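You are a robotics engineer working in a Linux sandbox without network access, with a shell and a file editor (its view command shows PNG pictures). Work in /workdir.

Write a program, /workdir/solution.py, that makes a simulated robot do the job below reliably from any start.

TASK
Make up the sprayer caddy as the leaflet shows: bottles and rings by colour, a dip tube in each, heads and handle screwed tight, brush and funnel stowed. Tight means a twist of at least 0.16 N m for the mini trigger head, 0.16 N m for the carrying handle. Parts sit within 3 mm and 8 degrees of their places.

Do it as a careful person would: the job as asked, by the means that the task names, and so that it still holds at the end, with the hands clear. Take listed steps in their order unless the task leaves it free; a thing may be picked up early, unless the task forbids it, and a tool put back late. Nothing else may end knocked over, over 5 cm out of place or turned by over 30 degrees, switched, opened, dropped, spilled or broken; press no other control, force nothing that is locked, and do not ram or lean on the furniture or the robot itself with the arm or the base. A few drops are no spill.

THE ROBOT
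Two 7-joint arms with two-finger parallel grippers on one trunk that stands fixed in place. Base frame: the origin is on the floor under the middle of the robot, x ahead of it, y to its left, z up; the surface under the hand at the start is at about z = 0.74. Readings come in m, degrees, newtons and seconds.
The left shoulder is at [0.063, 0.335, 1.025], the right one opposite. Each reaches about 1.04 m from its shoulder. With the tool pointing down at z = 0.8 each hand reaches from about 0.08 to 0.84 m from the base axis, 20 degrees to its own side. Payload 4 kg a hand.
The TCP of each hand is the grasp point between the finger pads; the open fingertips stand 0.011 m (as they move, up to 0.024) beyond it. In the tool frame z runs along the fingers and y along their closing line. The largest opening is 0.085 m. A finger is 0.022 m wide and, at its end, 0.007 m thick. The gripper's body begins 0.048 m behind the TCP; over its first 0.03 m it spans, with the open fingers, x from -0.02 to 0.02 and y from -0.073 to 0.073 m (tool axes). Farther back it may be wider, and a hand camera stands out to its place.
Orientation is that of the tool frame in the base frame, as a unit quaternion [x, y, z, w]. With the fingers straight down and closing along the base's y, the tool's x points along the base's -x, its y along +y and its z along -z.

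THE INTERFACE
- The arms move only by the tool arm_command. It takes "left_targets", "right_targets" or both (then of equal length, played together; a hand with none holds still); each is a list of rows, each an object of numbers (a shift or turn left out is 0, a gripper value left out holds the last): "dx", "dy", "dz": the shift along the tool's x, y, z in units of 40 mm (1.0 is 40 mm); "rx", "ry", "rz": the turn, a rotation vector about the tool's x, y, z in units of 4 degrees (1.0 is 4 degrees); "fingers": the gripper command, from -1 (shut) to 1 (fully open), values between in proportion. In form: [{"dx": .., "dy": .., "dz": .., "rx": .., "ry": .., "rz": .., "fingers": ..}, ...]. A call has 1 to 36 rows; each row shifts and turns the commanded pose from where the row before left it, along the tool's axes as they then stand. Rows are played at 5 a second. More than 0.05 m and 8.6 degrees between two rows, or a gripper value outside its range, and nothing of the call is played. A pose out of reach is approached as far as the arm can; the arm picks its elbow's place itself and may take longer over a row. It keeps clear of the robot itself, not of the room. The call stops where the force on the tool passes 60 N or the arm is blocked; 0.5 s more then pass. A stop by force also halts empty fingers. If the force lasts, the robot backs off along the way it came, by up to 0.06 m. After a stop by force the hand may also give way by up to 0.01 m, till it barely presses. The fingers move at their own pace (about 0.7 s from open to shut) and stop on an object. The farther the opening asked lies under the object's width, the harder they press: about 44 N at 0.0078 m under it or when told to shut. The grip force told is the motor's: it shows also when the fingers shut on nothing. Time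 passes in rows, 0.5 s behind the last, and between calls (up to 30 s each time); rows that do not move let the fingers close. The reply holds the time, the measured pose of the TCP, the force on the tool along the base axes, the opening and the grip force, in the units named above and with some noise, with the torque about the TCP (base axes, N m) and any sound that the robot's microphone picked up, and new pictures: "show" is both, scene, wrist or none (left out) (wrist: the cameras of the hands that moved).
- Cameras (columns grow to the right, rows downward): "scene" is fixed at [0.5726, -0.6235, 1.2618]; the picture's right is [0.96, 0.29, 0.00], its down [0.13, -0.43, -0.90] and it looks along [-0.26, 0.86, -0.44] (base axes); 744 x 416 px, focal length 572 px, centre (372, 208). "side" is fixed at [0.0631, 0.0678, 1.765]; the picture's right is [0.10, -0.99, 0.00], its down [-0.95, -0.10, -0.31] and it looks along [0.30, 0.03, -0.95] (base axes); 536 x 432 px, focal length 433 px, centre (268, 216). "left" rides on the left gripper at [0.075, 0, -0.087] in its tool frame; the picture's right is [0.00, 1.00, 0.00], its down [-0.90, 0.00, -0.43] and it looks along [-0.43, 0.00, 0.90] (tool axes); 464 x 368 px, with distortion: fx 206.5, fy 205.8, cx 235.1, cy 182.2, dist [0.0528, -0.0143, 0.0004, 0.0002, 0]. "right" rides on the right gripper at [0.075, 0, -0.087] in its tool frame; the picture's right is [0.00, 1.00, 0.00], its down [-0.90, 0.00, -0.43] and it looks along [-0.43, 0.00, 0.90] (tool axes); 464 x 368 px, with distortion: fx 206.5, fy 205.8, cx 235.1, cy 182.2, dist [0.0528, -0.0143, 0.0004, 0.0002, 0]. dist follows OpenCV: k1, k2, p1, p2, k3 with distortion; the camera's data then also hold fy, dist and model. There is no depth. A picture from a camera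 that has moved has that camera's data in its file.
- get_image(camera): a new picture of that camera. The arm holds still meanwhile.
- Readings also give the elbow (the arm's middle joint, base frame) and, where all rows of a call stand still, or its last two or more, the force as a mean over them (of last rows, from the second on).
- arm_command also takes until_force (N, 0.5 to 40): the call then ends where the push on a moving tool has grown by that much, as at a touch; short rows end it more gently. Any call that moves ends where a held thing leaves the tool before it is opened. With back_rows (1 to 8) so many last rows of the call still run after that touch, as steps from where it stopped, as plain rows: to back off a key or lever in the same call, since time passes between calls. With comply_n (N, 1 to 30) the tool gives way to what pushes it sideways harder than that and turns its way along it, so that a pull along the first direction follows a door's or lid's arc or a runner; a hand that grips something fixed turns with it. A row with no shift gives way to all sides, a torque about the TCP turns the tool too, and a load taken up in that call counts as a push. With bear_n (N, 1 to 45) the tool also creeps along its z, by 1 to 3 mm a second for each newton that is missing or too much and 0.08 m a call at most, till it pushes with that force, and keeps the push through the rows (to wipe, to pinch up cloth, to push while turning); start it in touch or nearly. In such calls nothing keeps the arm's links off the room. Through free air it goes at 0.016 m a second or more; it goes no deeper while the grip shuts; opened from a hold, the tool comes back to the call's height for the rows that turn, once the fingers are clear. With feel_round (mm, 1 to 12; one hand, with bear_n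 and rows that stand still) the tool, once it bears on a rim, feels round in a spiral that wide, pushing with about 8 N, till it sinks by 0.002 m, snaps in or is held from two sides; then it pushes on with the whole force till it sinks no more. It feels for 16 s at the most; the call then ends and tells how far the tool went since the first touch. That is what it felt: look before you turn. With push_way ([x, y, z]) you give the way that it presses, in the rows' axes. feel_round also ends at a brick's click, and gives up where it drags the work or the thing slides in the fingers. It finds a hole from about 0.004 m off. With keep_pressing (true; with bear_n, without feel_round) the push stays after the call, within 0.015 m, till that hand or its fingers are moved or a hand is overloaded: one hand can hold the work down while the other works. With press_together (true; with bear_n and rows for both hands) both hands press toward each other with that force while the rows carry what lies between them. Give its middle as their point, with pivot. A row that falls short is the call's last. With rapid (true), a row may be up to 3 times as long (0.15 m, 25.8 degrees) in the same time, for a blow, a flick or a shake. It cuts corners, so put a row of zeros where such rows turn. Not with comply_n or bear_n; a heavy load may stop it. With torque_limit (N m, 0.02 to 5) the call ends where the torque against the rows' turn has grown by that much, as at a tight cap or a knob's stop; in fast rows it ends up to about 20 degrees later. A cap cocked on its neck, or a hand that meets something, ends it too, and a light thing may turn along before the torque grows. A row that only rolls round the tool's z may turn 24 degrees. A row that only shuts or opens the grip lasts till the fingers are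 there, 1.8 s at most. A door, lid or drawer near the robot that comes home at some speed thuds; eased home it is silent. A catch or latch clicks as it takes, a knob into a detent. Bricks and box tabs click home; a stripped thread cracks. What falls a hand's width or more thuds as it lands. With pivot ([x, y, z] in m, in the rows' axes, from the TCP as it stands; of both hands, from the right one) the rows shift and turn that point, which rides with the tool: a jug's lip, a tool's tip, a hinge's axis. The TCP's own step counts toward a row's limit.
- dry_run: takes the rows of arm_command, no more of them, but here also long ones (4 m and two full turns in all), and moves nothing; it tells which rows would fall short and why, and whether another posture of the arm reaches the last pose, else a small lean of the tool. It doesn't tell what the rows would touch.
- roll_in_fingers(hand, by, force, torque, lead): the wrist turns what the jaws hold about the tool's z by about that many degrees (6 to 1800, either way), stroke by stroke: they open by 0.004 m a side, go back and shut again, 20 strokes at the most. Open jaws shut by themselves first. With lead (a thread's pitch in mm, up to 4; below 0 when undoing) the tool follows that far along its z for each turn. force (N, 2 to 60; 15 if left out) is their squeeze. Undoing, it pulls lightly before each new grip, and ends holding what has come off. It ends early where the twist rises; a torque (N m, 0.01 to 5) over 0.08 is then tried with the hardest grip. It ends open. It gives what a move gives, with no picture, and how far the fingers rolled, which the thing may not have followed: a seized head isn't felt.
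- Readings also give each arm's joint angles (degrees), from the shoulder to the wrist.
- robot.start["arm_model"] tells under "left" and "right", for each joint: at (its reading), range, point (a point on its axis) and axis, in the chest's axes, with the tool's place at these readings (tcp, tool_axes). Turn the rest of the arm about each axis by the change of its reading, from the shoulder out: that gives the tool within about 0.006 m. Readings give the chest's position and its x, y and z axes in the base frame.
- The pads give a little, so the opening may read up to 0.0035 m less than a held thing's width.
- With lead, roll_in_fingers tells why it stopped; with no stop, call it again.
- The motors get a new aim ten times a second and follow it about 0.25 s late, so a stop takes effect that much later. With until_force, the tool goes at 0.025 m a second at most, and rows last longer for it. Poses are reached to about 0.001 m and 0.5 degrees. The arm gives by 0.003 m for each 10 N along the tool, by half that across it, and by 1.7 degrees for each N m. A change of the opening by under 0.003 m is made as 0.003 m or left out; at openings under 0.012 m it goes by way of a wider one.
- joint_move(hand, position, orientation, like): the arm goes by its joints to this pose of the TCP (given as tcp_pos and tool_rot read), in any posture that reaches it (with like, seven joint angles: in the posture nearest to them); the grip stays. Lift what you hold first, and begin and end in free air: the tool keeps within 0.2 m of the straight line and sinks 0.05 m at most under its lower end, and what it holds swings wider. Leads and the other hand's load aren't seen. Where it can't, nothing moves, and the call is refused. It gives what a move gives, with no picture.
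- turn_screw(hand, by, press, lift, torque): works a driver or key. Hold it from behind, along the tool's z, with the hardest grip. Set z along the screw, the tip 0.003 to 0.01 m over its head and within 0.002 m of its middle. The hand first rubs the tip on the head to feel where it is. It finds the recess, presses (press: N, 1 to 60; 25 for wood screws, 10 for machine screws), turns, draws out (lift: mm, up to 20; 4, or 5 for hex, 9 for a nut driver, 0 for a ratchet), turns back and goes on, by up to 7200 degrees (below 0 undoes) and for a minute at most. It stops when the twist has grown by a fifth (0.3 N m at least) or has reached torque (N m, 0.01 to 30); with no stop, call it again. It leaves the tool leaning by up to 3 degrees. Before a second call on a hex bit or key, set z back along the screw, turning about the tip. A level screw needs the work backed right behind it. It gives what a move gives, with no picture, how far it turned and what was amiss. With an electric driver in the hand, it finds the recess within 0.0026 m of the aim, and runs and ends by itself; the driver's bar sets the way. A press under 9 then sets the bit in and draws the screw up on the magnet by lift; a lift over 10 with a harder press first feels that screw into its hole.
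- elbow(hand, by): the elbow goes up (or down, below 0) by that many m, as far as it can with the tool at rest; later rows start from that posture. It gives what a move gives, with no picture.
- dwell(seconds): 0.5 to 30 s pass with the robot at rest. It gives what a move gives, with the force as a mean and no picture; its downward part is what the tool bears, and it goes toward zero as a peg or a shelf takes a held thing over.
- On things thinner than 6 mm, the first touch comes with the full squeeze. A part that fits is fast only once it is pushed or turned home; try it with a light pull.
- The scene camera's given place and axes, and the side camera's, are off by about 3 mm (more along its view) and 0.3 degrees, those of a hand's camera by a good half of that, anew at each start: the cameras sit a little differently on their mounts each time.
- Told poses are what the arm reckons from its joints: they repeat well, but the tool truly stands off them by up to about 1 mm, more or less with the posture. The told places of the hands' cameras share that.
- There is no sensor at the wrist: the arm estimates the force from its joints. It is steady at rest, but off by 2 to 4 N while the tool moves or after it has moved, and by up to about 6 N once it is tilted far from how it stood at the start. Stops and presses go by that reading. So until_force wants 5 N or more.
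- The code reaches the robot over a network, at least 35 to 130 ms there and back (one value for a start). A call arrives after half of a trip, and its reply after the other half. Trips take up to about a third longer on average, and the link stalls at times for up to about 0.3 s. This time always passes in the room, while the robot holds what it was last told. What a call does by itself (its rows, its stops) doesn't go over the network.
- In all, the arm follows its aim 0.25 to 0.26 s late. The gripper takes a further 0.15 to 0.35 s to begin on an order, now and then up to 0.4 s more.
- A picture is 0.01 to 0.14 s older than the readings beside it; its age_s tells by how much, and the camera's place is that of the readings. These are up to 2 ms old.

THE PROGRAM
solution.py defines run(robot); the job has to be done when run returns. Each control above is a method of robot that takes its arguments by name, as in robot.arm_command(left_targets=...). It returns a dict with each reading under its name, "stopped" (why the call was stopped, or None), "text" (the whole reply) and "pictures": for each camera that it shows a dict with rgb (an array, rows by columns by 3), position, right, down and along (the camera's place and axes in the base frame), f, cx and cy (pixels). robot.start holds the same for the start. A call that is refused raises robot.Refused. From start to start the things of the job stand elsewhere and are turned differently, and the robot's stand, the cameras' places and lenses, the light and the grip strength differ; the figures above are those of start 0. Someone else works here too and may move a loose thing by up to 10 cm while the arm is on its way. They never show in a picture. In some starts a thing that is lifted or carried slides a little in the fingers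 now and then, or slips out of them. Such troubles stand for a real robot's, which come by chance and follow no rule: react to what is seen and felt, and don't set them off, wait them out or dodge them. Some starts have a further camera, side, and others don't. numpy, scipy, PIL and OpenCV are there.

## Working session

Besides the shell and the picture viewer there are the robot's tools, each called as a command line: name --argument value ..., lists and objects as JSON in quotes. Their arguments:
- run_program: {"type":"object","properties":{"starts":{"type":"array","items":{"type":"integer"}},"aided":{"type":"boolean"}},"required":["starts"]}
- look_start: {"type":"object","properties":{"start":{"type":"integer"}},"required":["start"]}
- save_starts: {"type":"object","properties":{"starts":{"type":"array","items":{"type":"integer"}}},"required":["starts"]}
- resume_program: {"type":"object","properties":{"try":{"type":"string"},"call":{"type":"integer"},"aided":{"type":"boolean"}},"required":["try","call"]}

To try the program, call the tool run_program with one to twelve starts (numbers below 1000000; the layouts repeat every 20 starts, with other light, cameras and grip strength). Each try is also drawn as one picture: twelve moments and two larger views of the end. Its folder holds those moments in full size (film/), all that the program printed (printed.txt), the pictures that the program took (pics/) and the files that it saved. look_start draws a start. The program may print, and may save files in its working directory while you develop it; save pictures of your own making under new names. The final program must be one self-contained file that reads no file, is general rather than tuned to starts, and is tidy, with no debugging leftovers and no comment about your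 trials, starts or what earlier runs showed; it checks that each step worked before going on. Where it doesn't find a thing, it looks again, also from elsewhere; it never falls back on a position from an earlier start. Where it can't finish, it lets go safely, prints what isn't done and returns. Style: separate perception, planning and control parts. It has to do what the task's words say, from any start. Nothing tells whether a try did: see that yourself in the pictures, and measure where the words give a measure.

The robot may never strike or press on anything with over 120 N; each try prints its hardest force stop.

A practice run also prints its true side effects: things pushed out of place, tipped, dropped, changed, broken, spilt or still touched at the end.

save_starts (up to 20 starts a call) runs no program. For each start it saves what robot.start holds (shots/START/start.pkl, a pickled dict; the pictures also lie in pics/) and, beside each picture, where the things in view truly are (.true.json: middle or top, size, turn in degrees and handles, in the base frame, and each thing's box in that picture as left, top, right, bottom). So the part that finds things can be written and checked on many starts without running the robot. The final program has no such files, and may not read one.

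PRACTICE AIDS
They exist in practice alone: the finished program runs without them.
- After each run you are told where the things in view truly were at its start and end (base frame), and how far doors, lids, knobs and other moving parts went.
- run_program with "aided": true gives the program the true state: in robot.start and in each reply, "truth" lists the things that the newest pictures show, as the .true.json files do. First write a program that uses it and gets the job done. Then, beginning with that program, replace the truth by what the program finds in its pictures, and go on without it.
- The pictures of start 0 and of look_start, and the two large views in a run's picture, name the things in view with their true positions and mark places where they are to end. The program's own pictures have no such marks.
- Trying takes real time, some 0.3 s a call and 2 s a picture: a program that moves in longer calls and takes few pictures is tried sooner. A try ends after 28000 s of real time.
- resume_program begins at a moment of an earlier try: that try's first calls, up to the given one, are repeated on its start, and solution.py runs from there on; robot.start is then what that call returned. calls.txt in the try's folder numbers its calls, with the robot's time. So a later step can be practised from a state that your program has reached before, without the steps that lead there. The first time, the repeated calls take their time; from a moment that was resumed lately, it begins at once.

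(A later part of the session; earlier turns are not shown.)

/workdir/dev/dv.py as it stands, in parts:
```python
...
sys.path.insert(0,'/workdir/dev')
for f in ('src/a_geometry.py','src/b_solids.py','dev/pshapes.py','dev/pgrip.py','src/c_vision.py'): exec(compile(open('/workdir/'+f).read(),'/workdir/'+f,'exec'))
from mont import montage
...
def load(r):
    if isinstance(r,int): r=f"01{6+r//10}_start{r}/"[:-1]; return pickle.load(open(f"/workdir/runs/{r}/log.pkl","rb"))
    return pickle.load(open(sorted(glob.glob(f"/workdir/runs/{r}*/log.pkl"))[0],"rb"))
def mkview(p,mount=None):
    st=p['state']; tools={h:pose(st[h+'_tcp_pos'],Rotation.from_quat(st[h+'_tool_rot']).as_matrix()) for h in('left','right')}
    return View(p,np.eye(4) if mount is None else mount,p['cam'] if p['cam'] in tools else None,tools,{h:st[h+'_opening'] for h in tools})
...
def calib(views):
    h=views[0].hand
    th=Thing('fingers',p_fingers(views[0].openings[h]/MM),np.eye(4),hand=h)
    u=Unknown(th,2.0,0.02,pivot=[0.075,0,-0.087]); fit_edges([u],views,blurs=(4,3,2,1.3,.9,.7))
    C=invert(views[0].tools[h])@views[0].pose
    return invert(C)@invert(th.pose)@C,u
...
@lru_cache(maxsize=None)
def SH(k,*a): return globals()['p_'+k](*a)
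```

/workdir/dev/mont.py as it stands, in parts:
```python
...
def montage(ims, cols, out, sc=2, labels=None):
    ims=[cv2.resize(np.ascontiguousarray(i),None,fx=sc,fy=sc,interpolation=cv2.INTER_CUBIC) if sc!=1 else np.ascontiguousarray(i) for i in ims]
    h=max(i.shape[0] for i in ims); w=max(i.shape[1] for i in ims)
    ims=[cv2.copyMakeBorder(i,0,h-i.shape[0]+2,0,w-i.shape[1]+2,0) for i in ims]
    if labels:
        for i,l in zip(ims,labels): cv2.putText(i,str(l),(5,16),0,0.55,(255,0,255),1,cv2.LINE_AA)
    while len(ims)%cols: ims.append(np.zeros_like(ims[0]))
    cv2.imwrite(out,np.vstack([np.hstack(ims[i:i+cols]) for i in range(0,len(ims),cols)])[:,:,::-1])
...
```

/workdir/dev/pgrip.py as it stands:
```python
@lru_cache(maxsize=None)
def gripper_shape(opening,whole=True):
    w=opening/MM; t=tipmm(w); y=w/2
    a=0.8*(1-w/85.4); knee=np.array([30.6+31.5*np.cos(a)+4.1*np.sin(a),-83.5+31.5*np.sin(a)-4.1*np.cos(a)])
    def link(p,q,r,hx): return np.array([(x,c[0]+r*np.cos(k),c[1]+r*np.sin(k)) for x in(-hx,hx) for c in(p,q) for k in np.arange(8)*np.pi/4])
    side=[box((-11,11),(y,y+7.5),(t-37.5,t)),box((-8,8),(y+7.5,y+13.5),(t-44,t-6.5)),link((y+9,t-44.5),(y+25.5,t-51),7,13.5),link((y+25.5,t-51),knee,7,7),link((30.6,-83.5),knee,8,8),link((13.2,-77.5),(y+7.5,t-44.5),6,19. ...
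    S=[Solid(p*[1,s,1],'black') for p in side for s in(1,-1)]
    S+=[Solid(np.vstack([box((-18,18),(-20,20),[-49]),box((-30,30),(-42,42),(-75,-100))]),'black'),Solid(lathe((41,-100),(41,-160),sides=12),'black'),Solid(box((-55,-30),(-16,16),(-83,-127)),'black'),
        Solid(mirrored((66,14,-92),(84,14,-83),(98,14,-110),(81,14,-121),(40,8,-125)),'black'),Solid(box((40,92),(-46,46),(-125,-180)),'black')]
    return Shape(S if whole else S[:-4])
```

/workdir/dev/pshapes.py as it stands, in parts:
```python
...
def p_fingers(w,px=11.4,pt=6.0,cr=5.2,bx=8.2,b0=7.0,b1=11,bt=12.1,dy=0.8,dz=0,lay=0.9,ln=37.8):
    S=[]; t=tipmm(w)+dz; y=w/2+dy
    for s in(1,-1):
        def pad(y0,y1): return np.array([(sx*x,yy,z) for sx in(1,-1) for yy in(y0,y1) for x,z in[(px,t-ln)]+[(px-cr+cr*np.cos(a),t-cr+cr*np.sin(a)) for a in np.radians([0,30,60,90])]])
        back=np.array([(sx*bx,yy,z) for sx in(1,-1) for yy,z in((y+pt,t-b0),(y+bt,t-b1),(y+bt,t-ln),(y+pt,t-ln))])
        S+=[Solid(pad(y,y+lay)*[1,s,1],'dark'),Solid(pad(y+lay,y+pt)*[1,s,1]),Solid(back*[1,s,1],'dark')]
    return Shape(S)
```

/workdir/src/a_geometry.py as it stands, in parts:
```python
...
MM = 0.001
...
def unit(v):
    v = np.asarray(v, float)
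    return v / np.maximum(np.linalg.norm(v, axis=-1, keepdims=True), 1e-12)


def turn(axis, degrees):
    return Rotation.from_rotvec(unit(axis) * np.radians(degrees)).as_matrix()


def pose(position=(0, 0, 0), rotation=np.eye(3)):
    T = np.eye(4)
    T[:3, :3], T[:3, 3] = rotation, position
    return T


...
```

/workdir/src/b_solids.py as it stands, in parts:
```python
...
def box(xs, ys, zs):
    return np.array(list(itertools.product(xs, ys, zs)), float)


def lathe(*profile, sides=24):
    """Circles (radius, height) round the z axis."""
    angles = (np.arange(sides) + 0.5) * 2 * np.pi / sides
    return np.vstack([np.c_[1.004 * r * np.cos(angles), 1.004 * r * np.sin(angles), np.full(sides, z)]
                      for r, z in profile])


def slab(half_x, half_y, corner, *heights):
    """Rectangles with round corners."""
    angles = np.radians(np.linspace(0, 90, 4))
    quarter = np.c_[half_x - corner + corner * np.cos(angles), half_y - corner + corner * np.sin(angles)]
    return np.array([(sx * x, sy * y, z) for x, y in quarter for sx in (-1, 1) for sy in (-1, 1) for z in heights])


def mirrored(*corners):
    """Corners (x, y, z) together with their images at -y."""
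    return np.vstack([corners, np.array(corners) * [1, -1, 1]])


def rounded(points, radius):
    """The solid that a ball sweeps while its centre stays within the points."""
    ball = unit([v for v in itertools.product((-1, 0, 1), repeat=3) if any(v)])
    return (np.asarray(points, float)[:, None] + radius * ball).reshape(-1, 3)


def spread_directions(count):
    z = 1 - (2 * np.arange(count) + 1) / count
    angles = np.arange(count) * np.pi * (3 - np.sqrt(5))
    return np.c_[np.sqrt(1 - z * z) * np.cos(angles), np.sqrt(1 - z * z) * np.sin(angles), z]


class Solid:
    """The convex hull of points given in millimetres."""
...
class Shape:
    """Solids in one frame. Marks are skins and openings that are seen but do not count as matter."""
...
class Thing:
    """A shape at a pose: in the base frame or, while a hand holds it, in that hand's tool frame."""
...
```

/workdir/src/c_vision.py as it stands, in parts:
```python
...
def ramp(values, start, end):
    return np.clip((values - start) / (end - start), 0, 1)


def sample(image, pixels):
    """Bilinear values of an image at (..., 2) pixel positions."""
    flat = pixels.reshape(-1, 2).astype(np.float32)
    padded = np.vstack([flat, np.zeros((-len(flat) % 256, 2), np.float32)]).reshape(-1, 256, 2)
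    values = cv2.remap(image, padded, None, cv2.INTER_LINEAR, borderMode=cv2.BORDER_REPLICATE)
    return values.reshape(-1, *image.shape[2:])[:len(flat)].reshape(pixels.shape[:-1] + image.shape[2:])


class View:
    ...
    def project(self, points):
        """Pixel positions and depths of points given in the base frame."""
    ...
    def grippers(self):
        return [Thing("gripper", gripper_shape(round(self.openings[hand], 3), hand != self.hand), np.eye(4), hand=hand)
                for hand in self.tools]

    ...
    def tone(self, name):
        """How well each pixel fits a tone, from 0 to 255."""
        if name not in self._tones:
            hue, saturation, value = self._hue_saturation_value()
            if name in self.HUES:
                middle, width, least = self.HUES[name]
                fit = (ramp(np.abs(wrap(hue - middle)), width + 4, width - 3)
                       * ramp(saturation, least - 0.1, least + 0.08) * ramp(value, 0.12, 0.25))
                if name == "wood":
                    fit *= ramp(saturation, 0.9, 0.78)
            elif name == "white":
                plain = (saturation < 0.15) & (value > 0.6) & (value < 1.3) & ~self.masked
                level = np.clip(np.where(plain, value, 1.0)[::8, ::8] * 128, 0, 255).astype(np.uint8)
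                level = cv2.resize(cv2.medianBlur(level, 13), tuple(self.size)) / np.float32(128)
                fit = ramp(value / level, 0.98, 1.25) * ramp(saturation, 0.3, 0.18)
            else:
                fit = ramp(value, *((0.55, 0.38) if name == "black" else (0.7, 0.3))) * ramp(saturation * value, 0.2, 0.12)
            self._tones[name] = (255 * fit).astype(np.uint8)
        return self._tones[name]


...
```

View /workdir/v/m.png

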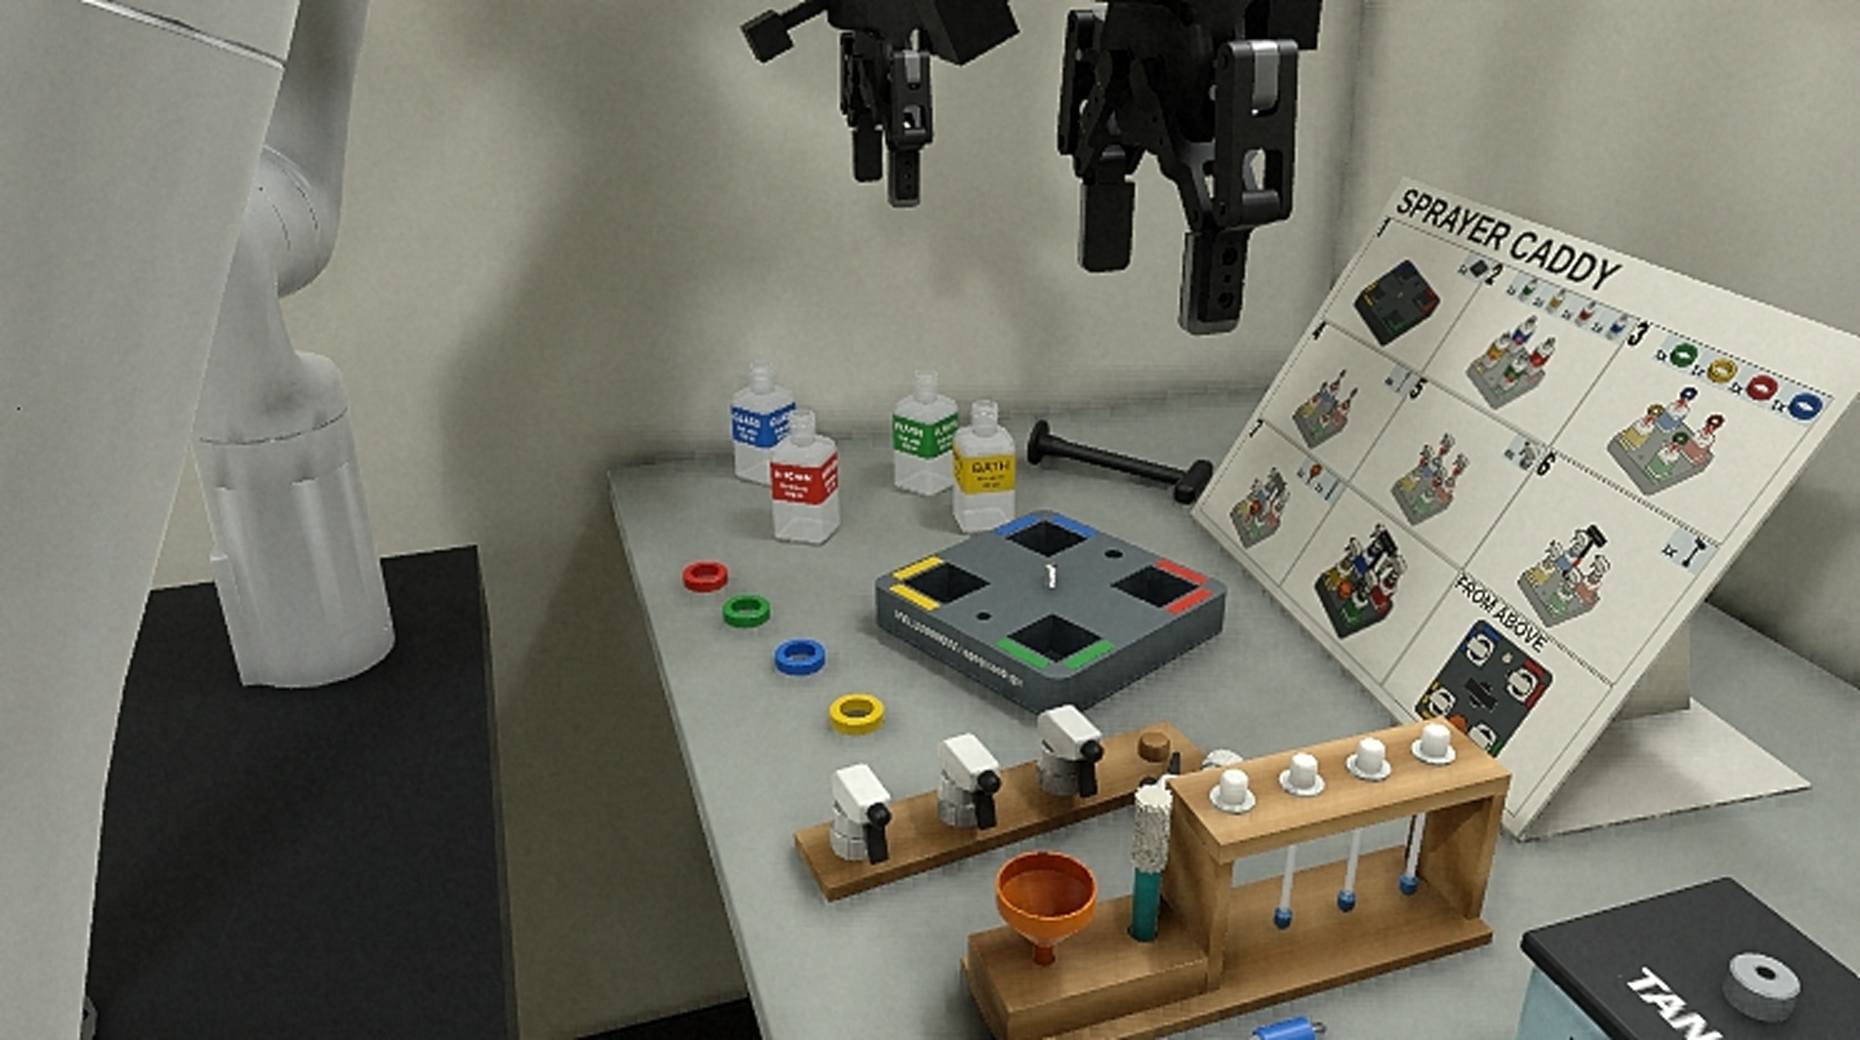

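```bash
cd /workdir/dev; cat >> dv.py <<'E'
def st(L,c):
    S=L[0]['start']
    if c not in S['pictures']: return None
    p=dict(S['pictures'][c]); p['cam']=c; p['state']=S; return mkview(p)
E
python - <<'E'
from dv import *
from scipy.optimize import least_squares
L=load(1); v=st(L,'scene')
def P(p,u,w):
    x,y,yaw,W,H,t=p; return np.array([x,y,0.742])+turn(Z,yaw)@np.array([w*H*np.cos(np.radians(t)),u*W/2,w*H*np.sin(np.radians(t))])
def r(p):
    f=lambda u,w:(v.project(P(p,u,w))[0]+.5)*2.5
    def ld(a,b,c): d=unit(b-a); return [d[0]*(c-a)[1]-d[1]*(c-a)[0]]
    return np.r_[f(1,0)-[1192,515],f(-1,0)-[1516,838],f(1,1)-[1405,177],ld(f(-1,0),f(-1,1),np.array([1860,368])),ld(f(1,1),f(-1,1),np.array([1860,338]))]
o=least_squares(r,[.68,.15,0,.36,.3,50]); print(o.x,o.fun)
U,W=np.meshgrid(np.linspace(1,-1,720),np.linspace(1,0,600))
x,y,yaw,Wd,H,t=o.x
pts=np.array([x,y,.742])+np.stack([W*H*np.cos(np.radians(t)),U*Wd/2,W*H*np.sin(np.radians(t))],-1)@turn(Z,yaw).T
ims=[sample(vv.rgb,vv.project(pts)[0]) for vv in (v,st(L,'side'),mkview(L[5]))]
montage(ims,3,'/workdir/v/m.png',.8)
E
```

```text
[ 0.693  0.109 -3.4    0.406  0.298 61.512] [ 1.838  2.338 -1.578 -2.06  -2.159 -2.114 -2.316 -0.454]
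```

View /workdir/v/m.png

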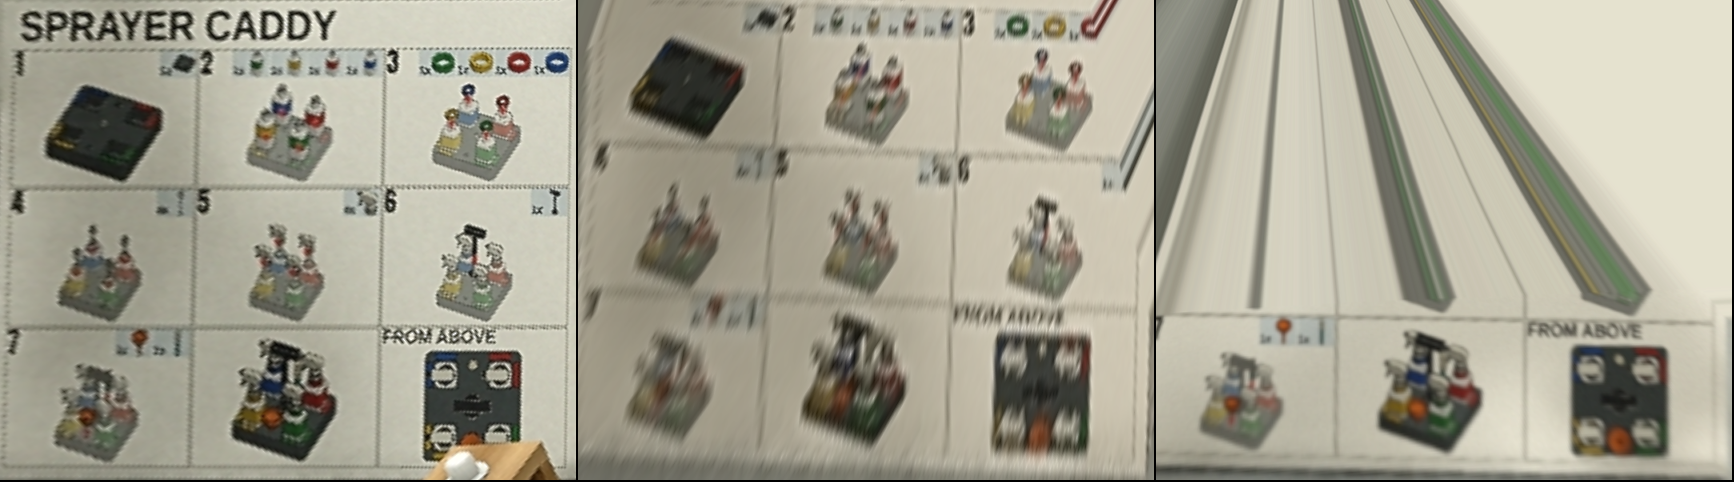

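```bash
cd /workdir; cat > src/b2_parts.py <<'E'
POCKETS = dict(green=(50, -50), yellow=(-50, -50), red=(50, 50), blue=(-50, 50))     # in the caddy, mm
BRUSH_HOLE, FUNNEL_HOLE = (0, 66), (0, -64)
PEGS = (-94.5, -31.5, 31.5, 94.5)                                                     # along the peg board, mm
RACK_PLACES = dict(funnel=[(0, 0, 8)], brush=[(50, 0, 8)], tube=[(x, 0, 10) for x in (90, 126, 162, 198)])


def disc(radius, height, tone=None, at=(0, 0)):
    return Solid(lathe((radius, height - 0.1), (radius, height + 0.1)) + [*at, 0], tone)


def caddy_shape(_):
    top = (34.8, 35.0)
    marks = [disc(6.4, 34.9, "dark", BRUSH_HOLE), disc(5, 34.9, "dark", FUNNEL_HOLE)]
    for colour, (x, y) in POCKETS.items():
        marks += [Solid(box((x - 21.7, x + 21.7), (y - 21.7, y + 21.7), top), "dark"),
                  Solid(box(np.sign(x) * np.array([75, 84.1]), (y - 20, y + 20), top), colour),
                  Solid(box((x - 20, x + 20), np.sign(y) * np.array([75, 84.1]), top), colour)]
    return Shape([Solid(slab(88, 88, 12, 0, 34.9)), Solid(lathe((3.8, 35), (3.8, 50), sides=12))], marks, 9)


def bottle_shape(colour):
    body = np.vstack([slab(19.5, 19.5, 4.5, 0), slab(21, 21, 5, 1.5, 72), lathe((15.3, 77.6))])
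    return Shape([Solid(body, "pale"), Solid(lathe((9.7, 77.6), (9.7, 101)), "pale")],
                 [Solid(slab(21.15, 21.15, 5, 35, 66), colour), disc(7.5, 101)], 8)


def ring_shape(colour):
    return Shape([Solid(lathe((16.5, 0), (16.5, 9), sides=32), colour)], [disc(10.5, 0), disc(10.5, 9)], 3.5)


def tube_shape(_):
    return Shape([Solid(lathe((6, 86), (5.8, 97), (5, 98)), "white"), Solid(lathe((10, 84.6), (10, 86)), "white"),
                  Solid(lathe((5.4, 66), (6.2, 72), (6.2, 84.6)), "pale"),
                  Solid(lathe((2.1, 10), (2.1, 66), sides=12), "pale"),
                  Solid(lathe((2.8, 0), (4.3, 3), (4.3, 10), sides=16), "blue")], spacing=3.5)


def brush_shape(_):
    return Shape([Solid(lathe((5.9, 0), (5.9, 64)), "teal"), Solid(lathe((7.5, 64), (7.5, 100)))],
                 [disc(7.3, 100, "white")], 4.5)


def funnel_shape(_):
    return Shape([Solid(lathe((4.2, 0), (4.3, 32.4), sides=16), "orange"),
                  Solid(lathe((4.3, 32.4), (22, 54.7), (22, 64), sides=32), "orange")], [disc(20.6, 64, "orange")])


def head_shape(_):
    """The collar's opening is at the origin; the nozzle points along x."""
    body = mirrored((-10.4, 6.5, 28.6), (-12.3, 6.5, 36.8), (-5.3, 6.5, 43.1), (24.5, 6.1, 41.5), (24.5, 6.1, 36.4),
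                    (11.5, 6.5, 30))
    nozzle = lathe((5.2, 25), (5.2, 33.5), (4.2, 34.5), sides=16)[:, ::-1] + [0, 0, 38.6]
    trigger = mirrored((17.7, 4.6, 28.2), (24.1, 4.6, 31.5), (30, 4.6, 9.3), (26.4, 4.6, 9.3))
    return Shape([Solid(lathe((13.5, 0), (13.5, 13)), "white"), Solid(lathe((12.1, 13), (12.1, 25.5)), "white"),
                  Solid(rounded(body, 2.7), "white"), Solid(nozzle, "black"), Solid(trigger, "black")],
                 [disc(10.5, 0)], 4.5)


def handle_shape(_):
    """The foot is at the origin; the bar lies along x."""
    return Shape([Solid(lathe((19, 0), (19, 5), sides=32), "black"), Solid(lathe((9.5, 5), (7, 30)), "black"),
                  Solid(lathe((7, 30), (7, 134)), "black"),
                  Solid(rounded(box((-27.8, 27.8), (-3.9, 3.9), (137, 145.8)), 4.2), "black")], [disc(4.5, 0)], 6)


def rack_shape(_):
    wide = (-25, 25)
    blocks = [box((-26.5, 222), (-35, 35), (0, 8)), box((-26.5, 69.5), wide, (8, 30.5)),
              box((69.5, 222), wide, (85, 94.6)), box((69.5, 77), wide, (8, 85)), box((214.5, 222), wide, (8, 85))]
    return Shape([Solid(block, "wood") for block in blocks], spacing=14)


def board_shape(_):
    pegs = [Solid(lathe((8.7, 10), (8.7, 20), sides=16) + [x, 0, 0], "wood") for x in PEGS]
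    return Shape([Solid(box((-119.5, 119.5), (-25, 25), (0, 10)), "wood")] + pegs, spacing=10)


def leaflet_shape(_):
    """The middle of the lower edge is at the origin; the card leans back along x."""
    def patch(corners, proud, tone):
        flat = np.array([(depth, across, up) for across, up in corners for depth in (-proud, 2)], float)
        return Solid(flat @ turn(Y, 27).T + [0, 0, 2], tone)

    prints = [[(-94, 12), (-163, 12), (-163, 81), (-94, 81)], [(39, 28), (18, 84), (-8, 86), (-33, 50), (-12, 12)],
              [(169, 205), (143, 244), (88, 231), (114, 186)]]
    return Shape([patch(itertools.product((-200, 200), (0, 298)), 0, "pale")],
                 [patch(corners, 0.2, "dark") for corners in prints], 20)


@dataclass(frozen=True)
class Kind:
    build: callable
    turns: int          # how many turns about its z axis leave it looking the same; 0 for a round thing
    ups: tuple          # its own directions that point up in the ways it comes to rest


KINDS = dict(
    caddy=Kind(caddy_shape, 1, (Z,)),
    rack=Kind(rack_shape, 1, (Z,)),
    board=Kind(board_shape, 2, (Z,)),
    leaflet=Kind(leaflet_shape, 1, (Z,)),
    bottle=Kind(bottle_shape, 4, (Z, X)),
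    ring=Kind(ring_shape, 0, (Z,)),
    tube=Kind(tube_shape, 0, (unit([1, 0, 0.07]),)),
    brush=Kind(brush_shape, 0, (unit([1, 0, 0.025]), Z, -Z)),
    funnel=Kind(funnel_shape, 0, (Z, unit([1, 0, 0.32]), -Z)),
    handle=Kind(handle_shape, 2, (unit([0, 1, -0.08]), Z)),
    head=Kind(head_shape, 1, (Z, *spread_directions(28))))


@lru_cache(maxsize=None)
def shape_of(kind, colour=None):
    return KINDS[kind].build(colour)


def make(kind, place, colour=None):
    return Thing(kind, shape_of(kind, colour), place, colour)


# The hand, in its tool frame.

WIDEST = 0.085
CAMERA = pose([0.075, 0, -0.0874], turn(Y, -25.45) @ turn(Z, 90))


def fingertip(opening):
    """How far the fingertips stand beyond the TCP; they swing forward as the fingers close."""
    return np.sqrt(0.0575 ** 2 - (opening / 2 - 0.0057) ** 2) - 0.033


@lru_cache(maxsize=8)
def pads_shape(opening):
    """The finger ends as the hand's own camera sees them."""
    tip, inner = fingertip(opening) / MM, opening / MM / 2 + 0.8
    arc = [(6.2 + 5.2 * np.cos(a), tip - 5.2 + 5.2 * np.sin(a)) for a in np.radians([0, 30, 60, 90])]
    outline = [(side * x, z) for side in (1, -1) for x, z in [(11.4, tip - 37.8)] + arc]
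    rubber, plate = (np.array([(x, inner + y, z) for x, z in outline for y in ys]) for ys in ((0, 0.9), (0.9, 6)))
    back = np.array([(x, inner + y, tip - z) for x in (-8.2, 8.2) for y, z in ((6, 7), (12.1, 11), (12.1, 37.8), (6, 37.8))])
    return Shape([Solid(points * [1, side, 1], tone) for side in (1, -1)
                  for points, tone in ((rubber, "dark"), (plate, None), (back, "dark"))])


@lru_cache(maxsize=24)
def hand_shape(opening, whole=True):
    """Fingers, links and palm; the whole hand also has the camera, its fittings and the wrist."""
    tip, inner = fingertip(opening) / MM, opening / MM / 2
    crank = 0.8 * (1 - opening / WIDEST)
    knee = (30.6 + 31.5 * np.cos(crank) + 4.1 * np.sin(crank), -83.5 + 31.5 * np.sin(crank) - 4.1 * np.cos(crank))

    def link(start, end, radius, half):
        return np.vstack([lathe((radius, -half), (radius, half), sides=8)[:, [2, 0, 1]] + [0, *joint]
                          for joint in (start, end)])

    knuckle, heel = (inner + 8, tip - 44.5), (inner + 25.5, tip - 51)
    finger = [box((-11, 11), (inner, inner + 7.2), (tip - 37.5, tip)),
              np.vstack([box((-8, 8), [inner + 7.2], (tip - 44, tip - 6.5)), box((-8, 8), [inner + 13], (tip - 44, tip - 11))]),
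              link(knuckle, heel, 7, 13.5), link(heel, knee, 7, 7), link((30.6, -83.5), knee, 8, 8),
              link((13.2, -77.5), knuckle, 6, 19.5)]
    blocks = [points * [1, side, 1] for points in finger for side in (1, -1)]
    blocks.append(np.vstack([box((-18, 18), (-20, 20), [-48]), box((-30, 30), (-42, 42), (-75, -100))]))
    if whole:
        blocks += [lathe((41, -100), (47, -160), (47, -290), sides=12), box((-57, -30), (-16, 16), (-83, -127)),
                   mirrored((66, 14, -92), (84, 14, -83), (98, 14, -110), (81, 14, -121), (40, 8, -125)),
                   box((40, 92), (-46, 46), (-150, -185))]
    return Shape([Solid(points, "black") for points in blocks])


E
mv src/b_solids.py src/b1_solids.py; mv src/c_vision.py src/c1_vision.py
python - <<'E'
s=open('/workdir/src/c1_vision.py').read()
s=s.replace('gripper_shape(','hand_shape(')
s=s.replace('''            elif name == "white":''','''            elif name == "pale":
                fit = ramp(value, 0.5, 0.8) * ramp(saturation, 0.35, 0.2)
            elif name == "white":''')
open('/workdir/src/c1_vision.py','w').write(s)
s=open('/workdir/dev/dv.py').read()
s=s.replace("('src/a_geometry.py','src/b_solids.py','dev/pshapes.py','dev/pgrip.py','src/c_vision.py')","[f[9:] for f in sorted(glob.glob('/workdir/src/*.py'))]")
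s=s.replace("p_fingers(views[0].openings[h]/MM)","pads_shape(views[0].openings[h])").replace("def SH(k,*a): return globals()['p_'+k](*a)","def SH(k,*a): return shape_of(k,*a)")
open('/workdir/dev/dv.py','w').write(s)
E
cd dev; cat > t0.py <<'E'
from dv import *
ims=[]
pal=dict(red=(255,0,0),green=(0,255,0),blue=(0,0,255),yellow=(255,255,0),orange=(255,120,0),wood=(130,90,50),teal=(0,255,255),white=(255,255,255),black=(120,0,160))
for s,i in ((0,13),(3,13),(9,13),(10,13),(11,13),(13,13),(15,6),(17,6),(9,6),(11,6)):
    v=mkview(load(s)[i]); o=np.zeros(v.rgb.shape,np.float32)
    for t,c in pal.items(): o+=v.tone(t)[...,None]/255*np.array(c)
    ims+=[v.rgb[:260],o.clip(0,255).astype(np.uint8)[:260]]
montage(ims,4,'/workdir/v/m.png',1)
E
python t0.py
```

```text
(no output)
```

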